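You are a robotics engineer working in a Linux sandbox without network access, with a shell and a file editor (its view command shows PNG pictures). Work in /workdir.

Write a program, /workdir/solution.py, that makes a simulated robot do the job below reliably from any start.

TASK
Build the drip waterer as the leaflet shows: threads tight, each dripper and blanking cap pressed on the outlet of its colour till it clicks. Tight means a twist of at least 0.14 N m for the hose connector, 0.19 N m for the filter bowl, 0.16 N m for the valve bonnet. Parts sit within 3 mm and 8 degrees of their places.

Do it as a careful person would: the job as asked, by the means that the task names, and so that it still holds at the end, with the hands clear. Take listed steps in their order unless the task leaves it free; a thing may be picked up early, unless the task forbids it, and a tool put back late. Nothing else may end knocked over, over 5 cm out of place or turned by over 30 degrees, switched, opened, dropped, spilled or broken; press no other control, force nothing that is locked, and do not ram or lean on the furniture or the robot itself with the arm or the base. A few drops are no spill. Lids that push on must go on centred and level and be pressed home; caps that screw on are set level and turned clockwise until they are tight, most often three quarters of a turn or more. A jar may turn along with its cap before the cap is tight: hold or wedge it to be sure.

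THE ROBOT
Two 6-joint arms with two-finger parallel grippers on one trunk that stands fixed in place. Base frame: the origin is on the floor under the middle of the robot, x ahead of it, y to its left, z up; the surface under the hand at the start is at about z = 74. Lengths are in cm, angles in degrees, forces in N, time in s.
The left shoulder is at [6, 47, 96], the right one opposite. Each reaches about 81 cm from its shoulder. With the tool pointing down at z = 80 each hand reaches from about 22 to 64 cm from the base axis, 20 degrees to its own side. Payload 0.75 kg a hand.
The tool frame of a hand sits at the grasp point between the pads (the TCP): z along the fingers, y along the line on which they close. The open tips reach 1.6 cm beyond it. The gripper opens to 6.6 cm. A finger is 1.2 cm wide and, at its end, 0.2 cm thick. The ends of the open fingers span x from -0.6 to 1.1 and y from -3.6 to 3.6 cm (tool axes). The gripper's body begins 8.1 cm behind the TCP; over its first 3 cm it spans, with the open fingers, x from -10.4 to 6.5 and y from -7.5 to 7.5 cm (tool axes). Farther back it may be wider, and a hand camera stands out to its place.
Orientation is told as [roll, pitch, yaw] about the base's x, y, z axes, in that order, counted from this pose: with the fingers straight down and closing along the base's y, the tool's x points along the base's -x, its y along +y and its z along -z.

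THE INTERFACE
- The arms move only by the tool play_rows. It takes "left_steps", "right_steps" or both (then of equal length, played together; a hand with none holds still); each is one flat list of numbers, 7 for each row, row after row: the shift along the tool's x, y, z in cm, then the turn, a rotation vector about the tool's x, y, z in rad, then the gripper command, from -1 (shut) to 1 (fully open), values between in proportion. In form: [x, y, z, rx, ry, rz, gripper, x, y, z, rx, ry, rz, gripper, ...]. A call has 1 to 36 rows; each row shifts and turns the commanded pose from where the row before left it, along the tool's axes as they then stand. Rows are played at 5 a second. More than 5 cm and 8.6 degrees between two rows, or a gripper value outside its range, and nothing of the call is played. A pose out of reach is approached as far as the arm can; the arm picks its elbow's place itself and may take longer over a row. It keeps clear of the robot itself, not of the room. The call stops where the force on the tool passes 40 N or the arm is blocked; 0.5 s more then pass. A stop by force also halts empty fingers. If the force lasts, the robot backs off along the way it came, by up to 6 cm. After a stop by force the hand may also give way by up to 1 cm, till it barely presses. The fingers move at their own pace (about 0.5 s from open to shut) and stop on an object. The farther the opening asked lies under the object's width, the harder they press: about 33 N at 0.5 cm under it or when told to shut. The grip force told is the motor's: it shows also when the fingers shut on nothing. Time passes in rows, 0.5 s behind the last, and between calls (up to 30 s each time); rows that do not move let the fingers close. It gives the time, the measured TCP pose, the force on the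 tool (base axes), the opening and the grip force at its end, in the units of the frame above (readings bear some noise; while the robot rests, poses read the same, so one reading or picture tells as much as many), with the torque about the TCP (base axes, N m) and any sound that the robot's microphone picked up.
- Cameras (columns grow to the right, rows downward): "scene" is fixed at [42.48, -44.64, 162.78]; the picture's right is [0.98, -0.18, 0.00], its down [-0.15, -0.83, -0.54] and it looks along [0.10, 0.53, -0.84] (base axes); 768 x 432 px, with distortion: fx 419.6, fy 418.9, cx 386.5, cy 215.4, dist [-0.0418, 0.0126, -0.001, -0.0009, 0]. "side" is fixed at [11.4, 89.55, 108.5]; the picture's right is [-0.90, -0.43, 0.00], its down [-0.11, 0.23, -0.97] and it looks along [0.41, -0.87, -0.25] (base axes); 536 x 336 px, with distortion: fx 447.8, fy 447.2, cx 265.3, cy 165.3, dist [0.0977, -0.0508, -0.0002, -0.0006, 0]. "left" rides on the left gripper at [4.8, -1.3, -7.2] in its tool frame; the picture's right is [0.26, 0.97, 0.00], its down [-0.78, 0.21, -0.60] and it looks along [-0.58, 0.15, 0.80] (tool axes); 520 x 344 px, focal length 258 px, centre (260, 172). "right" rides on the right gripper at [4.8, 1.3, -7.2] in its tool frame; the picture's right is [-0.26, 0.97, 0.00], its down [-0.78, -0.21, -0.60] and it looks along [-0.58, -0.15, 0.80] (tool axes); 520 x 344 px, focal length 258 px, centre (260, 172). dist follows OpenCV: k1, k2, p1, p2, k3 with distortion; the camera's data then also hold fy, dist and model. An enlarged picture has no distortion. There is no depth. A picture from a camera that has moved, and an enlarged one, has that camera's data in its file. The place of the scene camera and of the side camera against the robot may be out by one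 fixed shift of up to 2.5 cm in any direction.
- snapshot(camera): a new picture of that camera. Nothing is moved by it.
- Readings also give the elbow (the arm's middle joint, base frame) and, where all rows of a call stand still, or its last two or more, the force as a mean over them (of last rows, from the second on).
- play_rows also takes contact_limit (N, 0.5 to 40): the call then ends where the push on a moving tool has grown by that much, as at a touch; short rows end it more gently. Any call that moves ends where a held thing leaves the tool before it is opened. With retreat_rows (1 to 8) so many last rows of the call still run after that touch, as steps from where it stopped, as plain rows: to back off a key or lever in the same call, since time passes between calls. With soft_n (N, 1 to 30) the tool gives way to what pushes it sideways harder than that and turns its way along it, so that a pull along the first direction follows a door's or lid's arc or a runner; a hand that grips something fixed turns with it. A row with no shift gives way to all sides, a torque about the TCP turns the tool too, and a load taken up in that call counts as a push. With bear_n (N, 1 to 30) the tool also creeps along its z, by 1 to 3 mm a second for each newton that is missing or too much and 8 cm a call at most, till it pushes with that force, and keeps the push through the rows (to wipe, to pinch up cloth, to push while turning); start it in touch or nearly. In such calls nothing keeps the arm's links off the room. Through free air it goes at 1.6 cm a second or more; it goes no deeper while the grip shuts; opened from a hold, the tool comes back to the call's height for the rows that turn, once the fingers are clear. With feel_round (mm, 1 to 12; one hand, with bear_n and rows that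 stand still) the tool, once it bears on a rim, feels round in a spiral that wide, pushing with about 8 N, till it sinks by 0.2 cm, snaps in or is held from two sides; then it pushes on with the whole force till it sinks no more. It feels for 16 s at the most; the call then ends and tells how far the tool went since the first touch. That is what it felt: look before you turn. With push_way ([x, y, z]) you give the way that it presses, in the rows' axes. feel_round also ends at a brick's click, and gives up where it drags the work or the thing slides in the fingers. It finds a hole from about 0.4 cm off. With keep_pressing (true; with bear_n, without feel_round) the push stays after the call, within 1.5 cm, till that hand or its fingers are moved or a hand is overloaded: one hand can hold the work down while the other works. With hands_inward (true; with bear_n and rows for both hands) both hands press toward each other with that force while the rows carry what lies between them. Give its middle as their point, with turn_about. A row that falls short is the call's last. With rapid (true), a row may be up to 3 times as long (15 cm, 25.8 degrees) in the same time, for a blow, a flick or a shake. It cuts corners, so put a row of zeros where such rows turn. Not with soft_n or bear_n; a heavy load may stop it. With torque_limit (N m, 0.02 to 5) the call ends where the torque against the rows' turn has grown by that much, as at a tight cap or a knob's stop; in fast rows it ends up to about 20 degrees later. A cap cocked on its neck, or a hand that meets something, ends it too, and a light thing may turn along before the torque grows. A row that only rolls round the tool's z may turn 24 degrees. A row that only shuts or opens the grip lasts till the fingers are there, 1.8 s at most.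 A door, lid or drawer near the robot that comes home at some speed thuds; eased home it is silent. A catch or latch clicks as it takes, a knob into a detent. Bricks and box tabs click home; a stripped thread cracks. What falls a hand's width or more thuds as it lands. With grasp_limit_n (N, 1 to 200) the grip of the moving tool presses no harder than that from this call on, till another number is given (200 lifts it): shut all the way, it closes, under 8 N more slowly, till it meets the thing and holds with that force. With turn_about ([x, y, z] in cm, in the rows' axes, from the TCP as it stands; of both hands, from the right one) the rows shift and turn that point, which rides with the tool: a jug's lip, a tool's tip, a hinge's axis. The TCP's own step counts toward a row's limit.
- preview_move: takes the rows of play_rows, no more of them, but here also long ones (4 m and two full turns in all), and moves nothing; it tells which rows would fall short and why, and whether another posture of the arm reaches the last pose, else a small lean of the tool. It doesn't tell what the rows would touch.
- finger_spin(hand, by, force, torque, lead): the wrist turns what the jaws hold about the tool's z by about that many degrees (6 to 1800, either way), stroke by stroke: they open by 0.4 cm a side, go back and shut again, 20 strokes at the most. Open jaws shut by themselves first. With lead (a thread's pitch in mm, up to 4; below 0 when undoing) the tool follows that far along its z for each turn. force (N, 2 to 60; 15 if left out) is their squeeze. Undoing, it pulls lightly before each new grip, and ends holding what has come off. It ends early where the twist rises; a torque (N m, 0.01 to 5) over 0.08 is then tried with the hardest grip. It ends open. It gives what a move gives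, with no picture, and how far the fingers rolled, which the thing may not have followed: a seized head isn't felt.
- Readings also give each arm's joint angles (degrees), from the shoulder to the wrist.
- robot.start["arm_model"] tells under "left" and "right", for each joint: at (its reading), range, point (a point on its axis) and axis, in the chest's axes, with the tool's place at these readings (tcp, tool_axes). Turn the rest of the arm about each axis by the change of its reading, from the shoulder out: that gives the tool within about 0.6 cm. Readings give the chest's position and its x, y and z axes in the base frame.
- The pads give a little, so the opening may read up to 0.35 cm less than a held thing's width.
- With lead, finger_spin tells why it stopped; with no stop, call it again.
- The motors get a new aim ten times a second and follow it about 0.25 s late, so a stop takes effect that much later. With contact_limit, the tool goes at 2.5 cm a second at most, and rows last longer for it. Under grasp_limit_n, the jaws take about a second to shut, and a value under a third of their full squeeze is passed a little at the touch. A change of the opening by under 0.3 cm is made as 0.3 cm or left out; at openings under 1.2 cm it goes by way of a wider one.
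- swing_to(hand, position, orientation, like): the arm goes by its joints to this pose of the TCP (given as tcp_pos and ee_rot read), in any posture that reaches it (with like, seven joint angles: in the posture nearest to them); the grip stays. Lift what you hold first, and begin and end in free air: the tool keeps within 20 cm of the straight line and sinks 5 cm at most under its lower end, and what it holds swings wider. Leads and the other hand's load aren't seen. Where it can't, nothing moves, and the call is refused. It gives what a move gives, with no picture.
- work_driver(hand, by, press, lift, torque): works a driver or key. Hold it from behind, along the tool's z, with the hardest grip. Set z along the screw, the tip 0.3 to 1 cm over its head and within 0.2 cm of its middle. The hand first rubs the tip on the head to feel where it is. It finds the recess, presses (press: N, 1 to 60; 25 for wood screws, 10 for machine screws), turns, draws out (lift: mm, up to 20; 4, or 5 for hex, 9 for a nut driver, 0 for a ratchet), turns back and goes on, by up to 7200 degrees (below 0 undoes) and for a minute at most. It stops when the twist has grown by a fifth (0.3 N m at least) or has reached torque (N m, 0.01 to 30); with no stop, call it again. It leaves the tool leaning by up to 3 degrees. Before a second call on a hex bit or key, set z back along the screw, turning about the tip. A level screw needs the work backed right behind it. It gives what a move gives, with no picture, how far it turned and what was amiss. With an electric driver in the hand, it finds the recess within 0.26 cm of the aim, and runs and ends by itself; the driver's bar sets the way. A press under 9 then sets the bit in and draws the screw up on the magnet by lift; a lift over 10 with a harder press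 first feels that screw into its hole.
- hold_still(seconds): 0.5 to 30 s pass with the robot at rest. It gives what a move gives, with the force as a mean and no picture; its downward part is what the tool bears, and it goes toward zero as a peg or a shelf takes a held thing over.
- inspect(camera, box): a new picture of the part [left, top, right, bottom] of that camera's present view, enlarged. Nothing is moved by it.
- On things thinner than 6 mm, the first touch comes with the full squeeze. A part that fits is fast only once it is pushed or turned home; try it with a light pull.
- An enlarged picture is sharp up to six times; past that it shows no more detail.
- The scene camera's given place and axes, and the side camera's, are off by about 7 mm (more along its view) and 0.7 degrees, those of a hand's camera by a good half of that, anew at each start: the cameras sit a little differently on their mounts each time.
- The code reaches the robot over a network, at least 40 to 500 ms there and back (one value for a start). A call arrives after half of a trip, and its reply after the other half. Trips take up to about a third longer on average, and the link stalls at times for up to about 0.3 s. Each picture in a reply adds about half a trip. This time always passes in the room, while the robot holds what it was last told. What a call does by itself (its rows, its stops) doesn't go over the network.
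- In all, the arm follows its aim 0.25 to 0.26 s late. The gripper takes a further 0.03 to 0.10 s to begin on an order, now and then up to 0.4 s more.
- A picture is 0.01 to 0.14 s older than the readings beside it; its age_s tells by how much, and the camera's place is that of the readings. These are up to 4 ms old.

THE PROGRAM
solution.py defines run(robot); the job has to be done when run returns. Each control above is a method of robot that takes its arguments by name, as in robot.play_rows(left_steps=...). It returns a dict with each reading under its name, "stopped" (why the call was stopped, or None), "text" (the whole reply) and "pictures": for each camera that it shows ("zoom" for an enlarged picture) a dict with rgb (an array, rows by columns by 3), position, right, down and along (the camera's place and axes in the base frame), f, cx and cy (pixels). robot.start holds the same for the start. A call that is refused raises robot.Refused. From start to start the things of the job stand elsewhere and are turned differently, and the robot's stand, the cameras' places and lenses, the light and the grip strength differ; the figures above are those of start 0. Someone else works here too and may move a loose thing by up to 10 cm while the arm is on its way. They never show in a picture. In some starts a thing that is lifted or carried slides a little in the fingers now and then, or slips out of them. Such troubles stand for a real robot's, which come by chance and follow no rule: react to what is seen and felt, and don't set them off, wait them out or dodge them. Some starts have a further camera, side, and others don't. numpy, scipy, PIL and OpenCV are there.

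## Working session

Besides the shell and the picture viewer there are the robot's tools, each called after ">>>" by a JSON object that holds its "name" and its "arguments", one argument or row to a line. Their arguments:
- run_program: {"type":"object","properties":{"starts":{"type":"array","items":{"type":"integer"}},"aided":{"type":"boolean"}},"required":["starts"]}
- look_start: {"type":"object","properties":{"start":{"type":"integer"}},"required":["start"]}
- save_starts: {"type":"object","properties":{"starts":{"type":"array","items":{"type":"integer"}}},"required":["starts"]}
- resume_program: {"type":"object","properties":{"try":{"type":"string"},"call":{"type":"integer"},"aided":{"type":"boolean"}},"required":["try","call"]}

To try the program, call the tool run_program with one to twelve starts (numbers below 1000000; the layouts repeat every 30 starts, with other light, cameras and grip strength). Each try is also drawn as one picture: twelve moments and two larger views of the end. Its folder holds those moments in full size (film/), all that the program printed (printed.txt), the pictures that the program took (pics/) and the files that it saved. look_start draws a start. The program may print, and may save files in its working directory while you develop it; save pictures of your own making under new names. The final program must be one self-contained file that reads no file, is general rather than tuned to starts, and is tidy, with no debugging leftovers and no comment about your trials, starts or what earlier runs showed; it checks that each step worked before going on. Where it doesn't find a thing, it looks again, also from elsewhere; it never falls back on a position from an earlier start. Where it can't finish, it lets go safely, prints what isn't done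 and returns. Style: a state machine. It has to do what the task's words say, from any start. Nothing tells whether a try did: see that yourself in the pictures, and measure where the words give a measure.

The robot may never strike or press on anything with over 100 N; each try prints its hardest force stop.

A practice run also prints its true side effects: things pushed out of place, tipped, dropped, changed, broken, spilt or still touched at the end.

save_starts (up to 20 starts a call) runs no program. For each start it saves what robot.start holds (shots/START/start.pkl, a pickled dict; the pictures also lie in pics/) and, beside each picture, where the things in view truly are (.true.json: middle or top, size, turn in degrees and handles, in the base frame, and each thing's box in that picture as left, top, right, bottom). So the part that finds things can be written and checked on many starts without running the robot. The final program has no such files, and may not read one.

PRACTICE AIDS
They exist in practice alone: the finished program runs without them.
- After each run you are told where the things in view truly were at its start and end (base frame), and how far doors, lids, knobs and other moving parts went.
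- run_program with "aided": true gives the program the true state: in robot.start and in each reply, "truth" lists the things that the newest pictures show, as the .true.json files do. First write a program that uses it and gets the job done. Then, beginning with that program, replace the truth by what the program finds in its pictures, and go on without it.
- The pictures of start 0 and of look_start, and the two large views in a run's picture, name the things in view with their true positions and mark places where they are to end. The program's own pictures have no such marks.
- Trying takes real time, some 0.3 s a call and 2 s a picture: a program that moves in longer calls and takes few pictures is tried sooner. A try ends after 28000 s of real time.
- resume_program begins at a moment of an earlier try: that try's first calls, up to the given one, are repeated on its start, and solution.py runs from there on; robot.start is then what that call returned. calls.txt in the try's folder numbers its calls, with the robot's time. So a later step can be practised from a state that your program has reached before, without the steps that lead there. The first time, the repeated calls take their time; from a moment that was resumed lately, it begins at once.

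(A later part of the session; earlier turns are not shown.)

View /workdir/tmp/a.png

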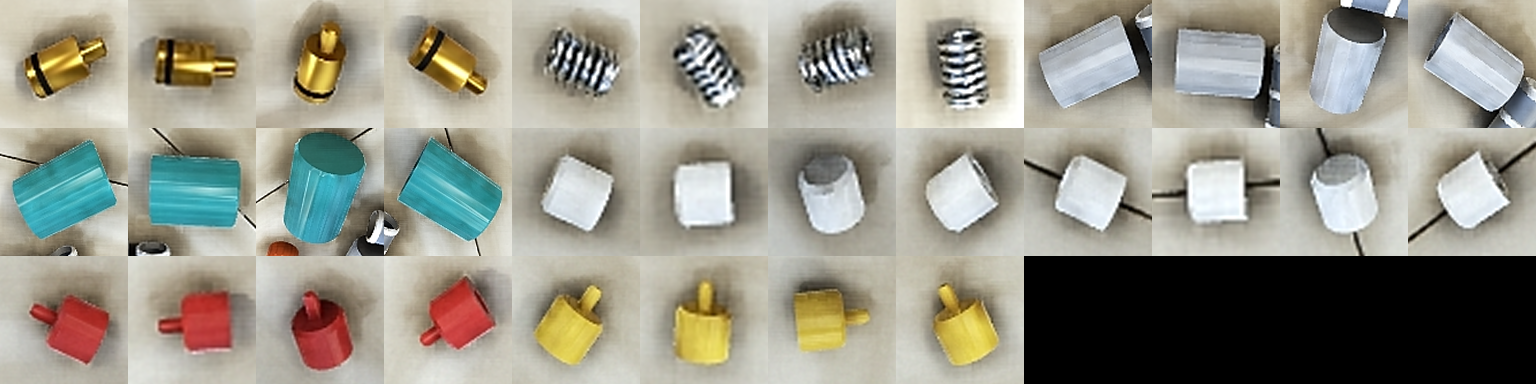

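```bash
cd /workdir && wc -l src/*.py && ls dev && ls runs | tail -20
```

```text
   109 src/a_geometry.py
   101 src/b_picture.py
    47 src/b_shades.py
   230 src/c_manifold.py
   224 src/d_parts.py
   343 src/e_arm.py
    68 src/f_calibration.py
   288 src/g_planning.py
   121 src/g_search.py
   565 src/h_job.py
  2096 total
build.sh
calls.py
common.py
dataset.py
fits.py
follow.py
geo.py
harness.py
lib0.py
lib1.py
load.py
mont.py
resume.py
show.py
startinfo.py
sub.py
tip_over.py
tr.sh
trace.py
truth_eyes.py
024_start3
024_start4
024_start6
024_start7
024_start9
025_start12
025_start13
025_start15
025_start16
025_start17
025_start18
025_start21
025_start24
025_start34
025_start37
026_start48
026_start51
026_start54
026_start67
027_start48
```

```bash
cd /workdir && cat src/h_job.py | sed -n 1,420p
```

```text
# ---------------------------------------------------------------- the job

class Step:
    """A step of the leaflet.

    The part's foot is free above the height clear, meets its seat at entry, and stops at rest."""

    def __init__(self, stage, kind, seat, clear, entry, rest, twist=None):
        self.stage, self.kind, self.seat, self.twist = stage, kind, np.array(seat, float), twist
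        self.clear, self.entry, self.rest = clear, entry, rest
        self.clicks = kind in RIGHT_KINDS
        self.combing, self.fast, self.tries = 0.24 if self.clicks else 0.0, False, 0


def leaflet_steps(outlet_kinds):
    """The steps in their order; the twists are readings, which hold the wrist's friction too."""
    tap, filter_, valve = ((PORTS[name][0], 0, SEAT_Z) for name in ("tap", "filter", "valve"))
    steps = [Step(1, SCREEN, filter_, NECK_Z, NECK_Z, SEAT_Z),
             Step(2, BOWL, filter_, 11.0, NECK_Z, 6.7, twist=0.36),
             Step(3, PISTON, valve, NECK_Z, NECK_Z, SEAT_Z),
             Step(4, SPRING, np.add(valve, 2.4 * UP), 9.2, 9.2, 8.2),
             Step(5, BONNET, valve, 10.2, NECK_Z, 6.4, twist=0.32),
             Step(6, CONNECTOR, tap, NECK_Z, NECK_Z, 6.4, twist=0.30)]
    steps += [Step(8 if kind is CAP else 7, kind, (*outlet, SEAT_Z), 6.8, 6.8, 5.8)
              for outlet, kind in zip(OUTLETS, outlet_kinds)]
    return sorted(steps, key=lambda step: step.stage)


# Views of the manifold: place along it, distance, then tilt, yaw and spin of the tool in degrees.
CALIBRATION_VIEWS = [(0, 38, 5, 0, 0), (-3, 30, 25, 20, 0), (0, 28, 0, 0, 70), (3, 28, 0, 0, 140), (0, 26, 20, -30, 40),
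                     (-3, 24, -10, 0, 0), (0, 28, 20, 30, -50), (3, 30, 0, 0, -110), (0, 22, 10, 0, -20)]
# Views of an arm's part of the table: bearing from the middle of that part in degrees, reach, spin of the tool.
TABLE_VIEWS = [(0, 38, 0), (0, 54, 0), (0, 69, 0), (22, 62, 20), (22, 44, 20), (-22, 44, -20), (-22, 62, -20),
               (0, 74, 30), (0, 48, 60), (35, 55, 0), (-35, 55, 0)]
# Rounds of such views: distance, then added bearing and spin in degrees.
SURVEY_ROUNDS = [(34, 0, 0), (27, 11, 40), (30, -11, -40)]
LOOSE_FIT = np.diag([1, 1, 1, 0.05, 0.05, 0.05]) ** 2


def held_modes(kind):
    """How a part may sit off its expected place between the pads."""
    pivot, pitch, roll = kind.tips + 0.6, 2 * DEG, 0.7 * DEG
    return np.array([(0.2, 0, 0, 0, 0, 0), (0, 0.1, 0, 0, 0, 0), (0, 0, 0.25, 0, 0, 0),
                     (-pivot * pitch, 0, 0, 0, pitch, 0), (0, pivot * roll, 0, roll, 0, 0)])


class GiveUp(Exception):
    """The job can't be finished."""


class Job:
    """The state machine: each state does one thing, checks it and names the next state."""

    def __init__(self, robot):
        self.robot, self.arms = robot, [Arm(robot, "left"), Arm(robot, "right")]
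        self.calibration, self.room = Calibration(self.arms), Room()
        self.arm, self.steps, self.rings = None, None, [[] for _ in OUTLETS]
        self.part = self.step = self.spot = self.grip = self.place = self.pull_plan = None
        self.held = self.grasped = self.taken = self.pitches = None
        self.counts, self.lacking, self.sighted, self.released = collections.Counter(), [], False, False

    def run(self):
        state = self.calibrate
        while state is not None:
            try:
                self.count("states", 600, "too many attempts")
                state = state()
            except Dropped:
                state = self.after_drop
            except (Obstructed, self.robot.Refused):
                state = self.after_bump
            except GiveUp as reason:
                state = self.give_up(reason)

    # ------------------------------------------------------------ helpers

    def count(self, what, limit, reason):
        self.counts[what] += 1
        if self.counts[what] > limit:
            raise GiveUp(reason)
        return self.counts[what] - 1

    def use(self, arm):
        """Gives the table to this arm."""
        other = self.arms[arm is self.arms[0]]
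        if self.arm is not arm:
            self.arm = other
            other.park()
        self.arm = arm
        return arm

    def arm_for(self, kind):
        return self.arms[kind in RIGHT_KINDS]

    def view(self, target, distance, tilt=0, yaw=0, spin=0):
        """A picture of the target from a new viewpoint, or None where the arm can't get there."""
        pose = viewpoint(self.arm, np.asarray(target, float), distance, tilt * DEG, yaw * DEG, spin * DEG)
        if pose is None:
            return None
        self.arm.opening = FULL_OPENING
        self.arm.travel(pose)
        return self.arm.photograph()

    def see_manifold(self, picture, added=()):
        """Measures the manifold near its last place; tells whether it is there."""
        guess, covariance = self.calibration.expect(self.arm)
        mounted = self.room.mounted_cylinders(added)
        for search in (False, True)[int(np.trace(covariance[:3, :3]) > 0.3 ** 2):]:
            start = search_manifold(picture, guess, covariance + 0.02 * LOOSE_FIT, mounted) if search else None
            pose, information, matched, expected = fit_manifold([picture], guess, LOOSE_FIT, mounted, start)
            if matched > (max(0.42 * expected, 25) if search else max(0.3 * expected, 10)):
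                self.calibration.add(self.arm, pose, information)
                self.room.manifold = self.calibration.manifold
                picture.pose = self.arm.pose @ self.arm.camera
                for ring, colours in zip(self.rings, ring_colours(picture, pose, mounted)):
                    ring += list(colours)
                return True
        return False

    def find_manifold(self):
        """Looks for the manifold from high above, with no idea of where it stands."""
        for x, y, yaw in [(52, 11, 25), (60, 11, 0), (44, 11, 25), (52, 22, 10), (52, 0, 40)]:
            picture = self.view((x, y, TABLE), 46, 5, yaw)
            place = spot_manifold(picture) if picture else None
            for turned in (0, np.pi) if place else ():
                pose = on_table(place[0], place[1], place[2] + turned)
                self.calibration.relocate(pose, 2.0 if self.room.manifold is None else 1.0, 4 * DEG)
                if self.see_manifold(picture):
                    return
        raise GiveUp("the manifold can't be found")

    def measure_manifold(self, views):
        """Looks at the manifold from these viewpoints, and searches for it where it has gone."""
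        misses = 0
        for along, distance, *angles in views:
            picture = self.view(apply(self.room.manifold, (along + 2 - 4 * self.arm.sign, -1, 4)), distance, *angles)
            misses = 0 if picture is None or self.see_manifold(picture) else misses + 1
            if misses == 2:
                self.find_manifold()

    def see_resting(self, picture, kind, pose, spread):
        """Where a part rests that is expected at the pose, or None where it isn't there."""
        seen, support = fit_resting(picture, kind, pose, spread)
        return seen if support > 0.42 else None

    def see_seated(self, picture, above=0.0):
        """Measures the manifold, and how far the part stands off its seat; None where it isn't there."""
        step = self.step
        self.calibration.relocate(self.room.manifold, 0.4, 1.2 * DEG)
        self.see_manifold(picture, [(step.kind, step.seat)])
        seat = self.room.manifold @ frame(None, step.seat)
        seen = self.see_resting(picture, step.kind, shifted(seat, above * UP), 0.4 + above / 2)
        return None if seen is None else (inverse(seat) @ seen)[:3, 3]

    def see_held(self):
        """Measures the part in the fingers, and the manifold under it; tells whether the part is there."""
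        picture, kind = self.arm.photograph(), self.part.kind
        pose, support = fit_part(picture, kind, self.grasped, held_modes(kind))
        if support < 0.68:
            slid, better = fit_part(picture, kind, self.held, held_modes(kind) * [[3.5], [1], [3], [3.5], [1]])
            if better > max(support + 0.08, 0.45):
                self.grasped, pose, support = slid, slid, better
        if support > 0.45:
            self.held = pose
        picture.hide(apply(self.held, kind.hull()), 0.01)
        if self.step is not None and self.see_manifold(picture):
            self.sighted = True
        return support > 0.45

    def foot(self):
        """The foot of the held part in the manifold's frame."""
        return (inverse(self.room.manifold) @ self.arm.pose @ self.arm.camera @ self.held)[:3, 3]

    def hover(self):
        """The tool's pose straight over its grip, with the tips just above the part."""
        pose = self.place @ self.grip
        top = apply(self.place, self.part.kind.hull())[:, 2].max()
        return shifted(pose, (top + 0.7 - apply(pose, FINGER[:2])[:, 2].min()) * UP)

    def holding(self, position, yaw):
        """The tool's pose that has the held part upright at the position."""
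        return frame(rot_z(yaw), position) @ inverse(self.arm.camera @ self.held)

    def let_go(self, lift=4.0):
        self.arm.unload()
        self.arm.set_fingers(self.arm.width + 0.9)
        self.held = None
        self.arm.lift(lift)

    def plan_freeing(self, part, shunned=()):
        """Plans to move a part, or else a neighbour that keeps the fingers from it; tells whether that can be done."""
        self.count("moves", 25, "there is no room to take the " + part.kind.name)
        plan = plan_move(self.arm_for(part.kind), self.room, part, shunned)
        alone = plan or plan_move(self.arm_for(part.kind), self.room.only(part), part, shunned)
        if alone and not plan:
            points = apply(alone.place @ alone.grip, gripper_points(round(2 * part.kind.radius + 1.4, 1)))
            shunned = [*shunned, *points[points[:, 2] < TABLE + 8]]
            gaps = {other: self.room.only(other).clearance(points) for other in self.room.loose if other is not part}
            for other in sorted(gaps, key=gaps.get):
                if gaps[other] < 1.3 and not plan:
                    plan = plan_move(self.arm_for(other.kind), self.room, other, shunned)
        if plan:
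            self.step, (self.part, self.grip, self.place, self.spot, self.pitches) = None, plan
        return bool(plan)

    # ------------------------------------------------------------ states

    def calibrate(self):
        """Finds the manifold, and by it the errors of both arms and their cameras; reads the rings."""
        for arm in self.arms[::-1]:
            self.use(arm)
            if self.room.manifold is None:
                self.find_manifold()
            self.measure_manifold(CALIBRATION_VIEWS)
        self.steps = leaflet_steps(outlet_kinds(self.rings))
        return self.choose

    def missing(self, kinds):
        return [kind for kind in kinds if sum(step.kind is kind for step in self.steps)
                > sum(part.kind is kind for part in self.room.loose)]

    def survey(self):
        """Looks over the table for the parts whose places aren't known, each time from other places."""
        self.count("surveys", 14, "parts can't be found")
        distance, swerve, twirl = SURVEY_ROUNDS[self.counts["vain surveys"] % len(SURVEY_ROUNDS)]
        for arm, kinds in zip(self.arms, (LEFT_KINDS, RIGHT_KINDS)):
            for bearing, reach, spin in TABLE_VIEWS:
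                if self.missing(kinds):
                    self.use(arm)
                    way = rot_z(((bearing + swerve) * arm.sign + (-8 if arm.sign > 0 else 33)) * DEG)[:, 0]
                    picture = self.view((*(arm.shoulder + reach * way)[:2], TABLE), distance, 0, 0, spin + twirl)
                    if picture is not None:
                        self.room.update(TableView(picture, self.room))
        self.lacking = self.missing(LEFT_KINDS + RIGHT_KINDS)
        if self.lacking:
            self.count("vain surveys", 5, "the %s can't be found" % self.lacking[0].name)
        return self.choose

    def choose(self):
        """Decides what is to be done next."""
        if not self.steps:
            return self.finish
        if self.released:
            return self.recheck
        due = [step.kind for step in self.steps if step.stage == self.steps[0].stage]
        if (any(kind not in self.lacking for kind in self.missing(LEFT_KINDS + RIGHT_KINDS))
                or not any(part.kind in due for part in self.room.loose)):
            return self.survey
        seats = [step.seat for step in self.steps]
        if reach_lacking(self.room.manifold, self.arms, seats) > (0.9 if self.counts["pulls"] < 2 else 1.8):
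            self.pull_plan = plan_pull(self.arms, self.room, seats)
            if self.pull_plan is None:
                raise GiveUp("the manifold is out of reach")
            blocking = in_the_way(self.room, self.pull_plan[-1])
            if not blocking:
                return self.pull
            swept = np.vstack([apply(pose, BORDER_POINTS[::2]) for pose in self.pull_plan[-1]])
            return self.approach if any(self.plan_freeing(part, swept) for part in blocking) else self.pull
        fallen = [part for part in self.room.loose if part.kind in due and not part.upright]
        if fallen and self.plan_freeing(fallen[0]):
            return self.approach
        options, self.spot, self.pitches = [], None, [0.0]
        for step, part in itertools.product(self.steps, self.room.loose):
            if step.stage == self.steps[0].stage and part.kind is step.kind and part.upright:
                cost, grip, place = plan_transfer(self.arm_for(part.kind), self.room, part,
                                                  apply(self.room.manifold, step.seat), step.clear - step.rest + 3)
                options.append((cost, step, part, grip, place))
        if not options:
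            raise GiveUp("the " + due[0].name + " can't be stood up")
        cost, self.step, self.part, self.grip, self.place = min(
            options, key=lambda option: option[0] + 0.8 * option[1].seat[0] - 10 * min(option[2].score, 1.5))
        if cost == np.inf or (cost > 9 and not self.part.moved):
            if not self.plan_freeing(self.part) and cost == np.inf:
                raise GiveUp("there is no room to take the " + self.part.kind.name)
        return self.approach

    def pull(self):
        """Pulls the manifold nearer by one of its ports."""
        self.count("pulls", 7, "the manifold can't be pulled into reach")
        arm, pose, opening, shift, sweep = self.pull_plan
        self.use(arm).opening = opening
        self.part = None
        hover = shifted(pose, 3.3 * UP)
        arm.travel(hover)
        arm.settle(hover, across=0.12)
        before = self.room.manifold
        if not self.see_manifold(arm.photograph()) or norm((self.room.manifold - before)[:3, 3]) > 0.4:
            return self.relocate
        arm.sink_to(pose[2, 3])
        arm.set_fingers(0, FULL_SQUEEZE)
        start = arm.pose[:3, 3]
        with contextlib.suppress(Dropped, Obstructed):
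            arm.drag(shift)
        gone = int(np.clip(round((arm.pose[:3, 3] - start) @ unit(shift)), 0, len(sweep) - 1))
        arm.set_fingers(opening)
        self.room.manifold = sweep[gone]
        return self.relocate

    def relocate(self):
        """Measures the manifold anew after it has moved."""
        self.calibration.relocate(self.room.manifold, 1.2, 5 * DEG)
        self.measure_manifold(CALIBRATION_VIEWS[0::4])
        return self.choose

    def approach(self):
        """Looks at the part and its neighbours from above, comes over it and looks again."""
        arm, part, kind = self.use(self.arm_for(self.part.kind)), self.part, self.part.kind
        self.count(("approaches", kind), 24, "the " + kind.name + " can't be taken")
        yaw = (0, 25, -25)[sum(doubted is kind for doubted, _ in self.room.doubts) % 3]
        picture = next(filter(None, (self.view(part.middle, distance, 0, yaw) for distance in (23, 29, 35))), None)
        if picture and any(norm(other.middle - part.middle) < 14 for other in self.room.update(TableView(picture, self.room))):
            return self.choose
        self.place[:3, 3] = part.pose[:3, 3]
        arm.opening = 2 * kind.radius + 1.4
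        arm.travel(self.hover())
        seen = self.see_resting(arm.photograph(), kind, self.place, 0.35)
        if seen is None:
            self.room.doubt(part)
            return self.choose
        seen[2, 3] = self.place[2, 3] + np.clip(seen[2, 3] - self.place[2, 3], -0.3, 0.3)
        self.place = seen if part.lying else frame(self.place[:3, :3], seen[:3, 3])
        return self.take

    def take(self):
        """Grips the part and lifts it."""
        arm, kind = self.arm, self.part.kind
        arm.settle(self.hover(), across=0.08)
        arm.sink_to((self.place @ self.grip)[2, 3])
        arm.set_fingers(0, kind.squeeze)
        if abs(arm.width - 2 * kind.radius) > 0.45:
            arm.set_fingers(max(arm.width, 2 * kind.radius) + 1.4)
            self.room.doubt(self.part)
            return self.choose
        self.room.loose.remove(self.part)
        held = inverse(arm.pose) @ self.place
        axis = unit(held[:3, 2] * (1, 0, 1))
        held = frame(np.transpose([np.cross((0, 1, 0), axis), (0, 1, 0), axis]), held[:3, 3] * (1, 0, 1))
        self.held = self.grasped = self.taken = inverse(arm.camera) @ held
        arm.lift(2.5)
        return self.set_down if self.step is None else self.carry

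    def set_down(self):
        """Stands the held part on a free spot of the table."""
        arm, part, self.step = self.arm, self.part, None
        self.see_held()
        spots = [*([] if self.spot is None else [self.spot]), *free_spots(arm, self.room, part),
                 np.append(part.middle[:2], TABLE)]
        for pitch, held, spot in itertools.product(self.pitches, (self.held, self.taken), spots):
            place = landing(arm, self.room, part, spot, pitch, inverse(arm.camera @ held))
            if place is not None:
                break
        else:
            raise GiveUp("there is no room to set down the " + part.kind.name)
        self.held = self.grasped = held
        arm.travel(shifted(place @ inverse(arm.camera @ held), 2.5 * UP))
        self.see_held()
        goal = place @ inverse(arm.camera @ self.held)
        arm.settle(shifted(goal, 1.0 * UP), across=0.4)
        arm.sink_to(goal[2, 3] - 0.05)
        part.pose, part.moved = part.kind.resting(arm.pose @ arm.camera @ self.held), True
        self.room.loose.append(part)
        self.let_go()
        return self.choose

    def carry(self):
        """Brings the held part over its seat."""
        arm, step = self.arm, self.step
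        self.count(("carries", step), 6, "the " + step.kind.name + " can't be brought to its place")
        seat = apply(self.room.manifold, (*step.seat[:2], step.rest))
        place = stance(arm, self.room, seat, inverse(arm.camera @ self.held), arm.width + 0.7,
                       step.clear - step.rest + 3)[1]
        if place is None:
            return self.set_down
        self.place = place
        arm.travel(self.holding(seat + (step.clear - step.rest + 1.5) * UP, heading(place[:, 0])))
        self.calibration.relocate(self.room.manifold, 0.15, 0.4 * DEG)
        self.sighted = False
        return self.align

    def align(self):
        """Sets the part's foot just over its seat, by eye; a snug part starts where the combing begins."""
        arm, step = self.arm, self.step
        outward = self.room.manifold[:3, :3].T @ rot_z(arm.bearing(arm.pose[:3, 3]))[:, 0]
        aim = np.append(step.seat[:2], step.clear + 0.4) - 0.75 * step.combing * outward
        for attempt in range(5):
            if not self.see_held():
                return self.set_down
            if not self.sighted:
                return self.look_wider
            goal = self.holding(apply(self.room.manifold, aim), heading(self.place[:, 0]))
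            miss = self.foot() - aim
            if attempt and norm(miss[:2]) < 0.08 + 0.015 * attempt and abs(miss[2]) < 0.3:
                break
            if self.room.clearance(apply(shifted(goal, (step.rest - aim[2]) * UP), gripper_points(round(arm.width, 1)))) < 0.1:
                return self.set_down
            arm.settle(goal, (arm.camera @ self.held)[:3, 3], across=0.07, tries=5)
        return self.insert

    def look_wider(self):
        """Looks for the manifold from higher up; where it has gone, sets the part down and searches."""
        self.count("lost", 8, "the manifold can't be seen")
        for _ in range(2):
            self.arm.lift(4.5)
            self.see_held()
            if self.sighted:
                return self.align
        self.set_down()
        return self.relocate

    def insert(self):
        """Lowers the part lightly onto its seat and checks that it went in."""
        arm, step = self.arm, self.step
        arm.snapped = False
        floor = arm.pose[2, 3] - self.foot()[2]
        if step.clear > step.entry:
            arm.sink_to(floor + step.entry + 0.35)
        inside = max(step.entry - 0.27, step.rest + 0.15)
        if step.combing:
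```

```bash
cd /workdir && cat src/h_job.py | sed -n 420,570p; cat src/g_search.py
```

```text
        if step.combing:
            arm.comb((arm.camera @ self.held)[:3, 3], TABLE + inside, step.combing)
        else:
            arm.feel_down(floor + max(step.entry - 0.6, step.rest - 0.1))
        if self.foot()[2] < inside:
            arm.sink_to(floor + step.rest)
        self.see_held()
        if self.foot()[2] > step.rest + 0.35 and not arm.snapped:
            tries = self.count(("inserts", step), 8, "the " + step.kind.name + " doesn't go in")
            step.combing = min(0.24 + 0.04 * tries, 0.36)
            arm.lift(step.clear + 1.2 - self.foot()[2])
            return self.align
        self.released, step.fast = True, arm.snapped if step.clicks else not step.twist
        self.let_go(step.kind.height - step.kind.tips + 1)
        return self.check if step.fast else self.press if step.clicks else self.screw

    def press(self):
        """Presses the part down with the finger tips till it clicks."""
        arm, step, kind = self.arm, self.step, self.step.kind
        step.tries += 1
        axes = self.place[:3, :3] @ self.grip[:3, :3]
        corner = np.array([0.45 if angle_between(axes[:, 2], -UP) > 4 * DEG else 0.0, 0.0, TIP])
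        touch = frame(axes, apply(self.room.manifold, step.seat) + (kind.levels[2] + 0.1) * UP - axes @ corner)
        hover = shifted(touch, (kind.height - kind.levels[2] + 0.7) * UP)
        arm.set_fingers(0.9 if kind is CAP else 1.2, 10)
        arm.settle(hover, corner, across=0.07, tries=6)
        arm.sink_to(touch[2, 3] + 0.3)
        with contextlib.suppress(Dropped, Obstructed):
            arm.feel_down(touch[2, 3] - 0.15)
            arm.press_home(corner)
        step.fast = arm.snapped
        arm.unload()
        arm.lift(hover[2, 3] + 0.8 - arm.pose[2, 3])
        return self.check

    def screw(self):
        """Turns the part clockwise, stroke by stroke, till it is tight."""
        arm, step, kind = self.arm, self.step, self.step.kind
        strokes = plan_strokes(arm, self.room, apply(self.room.manifold, step.seat), kind)
        step.tries += 1
        if strokes is None:
            raise GiveUp("the " + kind.name + " can't be turned")
        seated, first, last = strokes
        opening, slack, turned = 2 * kind.radius + 0.6, step.rest - step.seat[2], 0.0
        arm.opening = opening + 0.3
        hover = shifted(seated, (slack + kind.height - kind.tips + 0.7) * UP)
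        arm.swing(shifted(hover, 1.5 * UP))
        arm.settle(hover, across=0.06)
        while turned < 4.6 * 2 * np.pi:
            arm.sink_to(seated[2, 3] + slack * max(1 - turned / (6 * np.pi), 0))
            arm.set_fingers(0, FULL_SQUEEZE)
            if abs(arm.width - 2 * kind.radius) > 0.45:
                arm.set_fingers(max(opening, arm.width + 0.6))
                break
            begin, stroke = arm.joints[5], last - arm.joints[5]
            free = arm.push(-slack * stroke / (6 * np.pi) * UP, roll=stroke, roll_step=8 * DEG, torque_limit=0.17)
            step.fast = (not free or arm.twist > 0.6 * step.twist) and self.tighten(last + 6 * DEG)
            turned += arm.joints[5] - begin
            arm.set_fingers(opening)
            if step.fast:
                break
            arm.push((0, 0, 0), roll=first - arm.aim[5])
        arm.lift(kind.height - kind.tips + 1)
        return self.check

    def tighten(self, last):
        """Turns on in small steps while the twist keeps up; tells whether the part is tight."""
        arm, low, high = self.arm, 0, 0
        while arm.joints[5] < last and low < 4 and high < 2:
            high = high + 1 if arm.twist > self.step.twist else 0
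            low = low + 1 if arm.twist < 0.45 * self.step.twist else 0
            if high < 2:
                arm.push((0, 0, 0), roll=(0.7 if high else 3) * DEG)
        return high == 2

    def check(self):
        """Looks whether the part is home on its seat."""
        seen = self.see_seated(self.arm.photograph())
        return self.tick_off if self.step.fast and seen is not None and norm(seen) < 0.45 else self.recheck

    def recheck(self):
        """Looks at the seat from above; goes on with the part where it is there, else searches for it."""
        arm, step, kind = self.use(self.arm_for(self.step.kind)), self.step, self.step.kind
        slack = 0.0 if step.fast else step.rest - step.seat[2]
        for yaw in (0, 30, -30):
            picture = self.view(apply(self.room.manifold, step.seat + kind.height / 2 * UP), 18, 10, yaw)
            seen = None if picture is None else self.see_seated(picture, slack / 2)
            if seen is not None and norm(seen[:2]) < 0.45:
                break
        else:
            if step.fast and step.tries:
                return self.tick_off
            self.released = step.fast = False
            return self.choose
        if step.twist and seen[2] > 0.35:
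            step.fast = False
        if step.fast or step.tries >= 4:
            return self.tick_off
        self.place[:3, 3] = apply(self.room.manifold, step.seat)
        arm.travel(shifted(self.place @ self.grip, (kind.height + 2) * UP))
        return self.press if step.clicks else self.screw

    def tick_off(self):
        """Closes the step."""
        if not self.step.fast:
            print("Not done: the %s is on its seat, but not fast." % self.step.kind.name)
        self.room.mounted.append((self.step.kind, self.step.seat))
        self.steps.remove(self.step)
        self.released = False
        return self.choose

    def after_drop(self):
        """Goes on without the part that has slipped out."""
        self.count("drops", 8, "parts keep slipping from the fingers")
        self.held = None
        self.arm.rise()
        return self.choose

    def after_bump(self):
        """Backs off from whatever stopped the arm."""
        self.count("bumps", 10, "the arm keeps being stopped")
        if self.held is None:
            self.arm.set_fingers(max(self.arm.opening, self.arm.width + 0.6))
        self.arm.rise()
        if self.held is not None:
            return self.set_down
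        return self.calibrate if self.steps is None else self.relocate

    def finish(self):
        """Takes the hands clear."""
        for arm in self.arms:
            arm.park()

    def give_up(self, reason):
        """Lets go safely and tells what isn't done."""
        print("Not finished: %s. Not done: %s." % (
            reason, ", ".join(step.kind.name for step in self.steps) if self.steps else "all steps"))
        with contextlib.suppress(Dropped, Obstructed, GiveUp, self.robot.Refused):
            if self.held is not None:
                self.set_down()
            self.arm.set_fingers(max(self.arm.opening, self.arm.width + 0.6))
            self.finish()


def run(robot):
    Job(robot).run()


# ---------------------------------------------------------------- finding parts on the table

TABLE_AREA = np.array([[27.0, -55.0], [84.0, 68.0]])
SIGHT_RANGE, FAIR_SCORE, SURE_SCORE = 48.0, 1.08, 1.27


class TableView:
    """What a picture shows on the table."""

    def __init__(self, picture, room):
        self.picture, self.room, self.eye = picture, room, picture.pose[:3, 3]
        picture.hidden = cv2.dilate(picture.hidden, np.ones((11, 11), np.uint8))
        self.scale = 0.8 * picture.f / (self.eye[2] - TABLE)
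        self.maps = Shades(picture.colour, self.wood_colours()).on_wood(self.scale)

    def wood_colours(self):
        """The colour of the bare table about each pixel."""
        picture = self.picture
        rays = picture.rays(np.stack(np.meshgrid(*map(np.arange, picture.size)), -1)[::4, ::4]) @ picture.pose[:3, :3].T
        floor = self.eye + rays * (TABLE - self.eye[2]) / np.minimum(rays[..., 2:], -0.05)
        colours = picture.colour[::4, ::4]
        bare = (np.all((floor[..., :2] > TABLE_AREA[0]) & (floor[..., :2] < TABLE_AREA[1] - (12, 0)), axis=-1)
                & (picture.hidden[::4, ::4] == 0) & (plate_distance(self.room.manifold, floor) > 1) & (colours.max(-1) > 70))
        typical = np.median(colours[bare], axis=0) if bare.sum() > 20 else WOOD
        shades = Shades(colours, typical)
        share = (bare & (shades.saturation < 0.07) & (shades.light > 0.45)).astype(np.float32)[..., None]
        sums = cv2.GaussianBlur(np.dstack([colours * share, share]), (0, 0), 0.6 * self.scale)
        return cv2.resize((sums[..., :3] + 0.003 * typical) / (sums[..., 3:] + 0.003), picture.size)

    def pixels(self, points):
        return self.picture.project(apply(inverse(self.picture.pose), points))

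    def past_manifold(self, points):
        local, eye = (apply(inverse(self.room.manifold), a) for a in (points.reshape(-1, 3), self.eye))
        free = unblocked(local, eye, self.room.mounted_cylinders()) & ~hits_box(local, eye, *PLATE)
        return free.reshape(points.shape[:-1])

    def match(self, kind, feet):
        """For a part standing on each of these places: the share of it in view, and how well the colours fit."""
        sight = unit(self.eye - feet - kind.height / 2 * UP)
        toward = unit(sight * (1, 1, 0))
        axes = np.stack([toward, np.cross(UP, toward), np.broadcast_to(UP, toward.shape)], 1)
        points = feet[:, None] + np.vstack([kind.skin, kind.halo]) @ axes
        pixels, count = self.pixels(points), len(kind.skin)
        seen = self.picture.shows(pixels) & (self.past_manifold(points) if len(feet) < 20 else True)
        areas = np.stack([np.linalg.norm(sight[:, :2], axis=1), sight[:, 2]], 1) @ kind.skin_areas.T
        weights, likeness = areas * seen[:, :count], np.zeros(areas.shape)
        for colour in set(kind.skin_colours):
            own = kind.skin_colours == colour
            likeness[:, own] = sample(self.maps[colour], pixels[:, :count][:, own])

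        def mean(values, by):
            return (values * by).sum(1) / np.maximum(by.sum(1), 1e-6)

        fill = (mean(likeness, weights) + mean(likeness, weights * (kind.skin_colours == kind.key))) / 2
        spill, wood = (mean(sample(self.maps[colour], pixels[:, count:]), seen[:, count:]) for colour in (kind.key, "wood"))
        return weights.sum(1) / areas.sum(1), fill - spill - 0.8 * np.maximum(0.8 - wood, 0)

    def candidates(self, kind):
        """The places where the colours speak most for a part of this kind."""
        feet = np.stack(np.meshgrid(*[np.arange(*span, 0.3) for span in TABLE_AREA.T], [TABLE]), -1).reshape(-1, 3)
        feet = feet[np.linalg.norm(feet - self.eye, axis=1) < SIGHT_RANGE + 5]
        soft = cv2.GaussianBlur(self.maps[kind.key] * (self.picture.hidden == 0), (0, 0), 0.5 * kind.radius * self.scale)
        middles = self.pixels(feet + 0.6 * kind.height * UP).clip(-9, 1000)
        feet = feet[np.all((middles > -9) & (middles < self.picture.size + 9), axis=1)
                    & (soft[tuple(np.clip(middles, 0, self.picture.size - 1).astype(int).T[::-1])] > 0.15)]
        feet = feet[(plate_distance(self.room.manifold, feet) > kind.radius - 0.5) & self.past_manifold(feet + 0.8 * kind.height * UP)]
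        if not len(feet):
            return
        shares, scores = np.hstack([self.match(kind, some) for some in np.array_split(feet, 1 + len(feet) // 3000)])
        scores = np.where(shares > 0.4, scores - 0.1 * (1 - shares), 0)
        for _ in range(5):
            foot = feet[scores.argmax()]
            if scores.max() < 0.4:
                return
            scores[np.linalg.norm(feet - foot, axis=1) < 1.8 * kind.radius] = 0
            yield foot

    def in_plain_view(self, part):
        """Whether the picture is bound to show the part, if it is there."""
        outline = self.outline(part)
        return (norm(part.middle - self.eye) < 0.8 * SIGHT_RANGE and self.match(part.kind, part.pose[None, :3, 3])[0][0] > 0.97
                and not any(cv2.intersectConvexConvex(outline, self.outline(other))[0] > 0.1 * cv2.contourArea(outline)
                            for other in self.room.loose if norm(other.middle - part.middle) > 1.5))

    def outline(self, part):
        return cv2.convexHull(self.pixels(apply(part.pose, part.kind.hull())).astype(np.float32))

    def parts(self):
        """The parts whose colours and edges the picture bears out; of two that explain the same, the better."""
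        picture, found = self.picture, []
        for kind in LEFT_KINDS + RIGHT_KINDS:
            for foot in self.candidates(kind):
                pose, support = fit_resting(picture, kind, frame(None, foot), 0.2)
                foot = pose[:3, 3]
                (share,), (fit,) = self.match(kind, foot[None])
                part = Loose(kind, on_table(*foot[:2]), fit + support + kind.allowance)
                if part.score > FAIR_SCORE:
                    found.append((part, self.outline(part), share > (0.7 if kind.key in HUES else 0.85) and norm(foot - self.eye) < SIGHT_RANGE))

        def outdone(part, outline):
            for other, shape, _ in found:
                common = cv2.intersectConvexConvex(outline, shape)[0]
                lead = other.score - part.score + 0.25 * (common < 0.4 * cv2.contourArea(shape))
                if common > 0.55 * cv2.contourArea(outline) and lead > 0:
                    return True
            return False

        return [part for part, outline, clear in found if clear and not outdone(part, outline)]


def outlet_kinds(rings):
    """The kind of part for each outlet, by the colours seen on the rings."""
    kinds = {**DRIPPERS, "white": CAP}
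    likeness = [{colour: Shades(np.reshape(ring, (-1, 3))).roughly(colour).sum() / max(len(ring), 1) for colour in kinds}
                for ring in rings]
    best = max(itertools.permutations([*kinds, "white"]),
               key=lambda colours: sum(ring[colour] for ring, colour in zip(likeness, colours)))
    return [kinds[colour] for colour in best]
```

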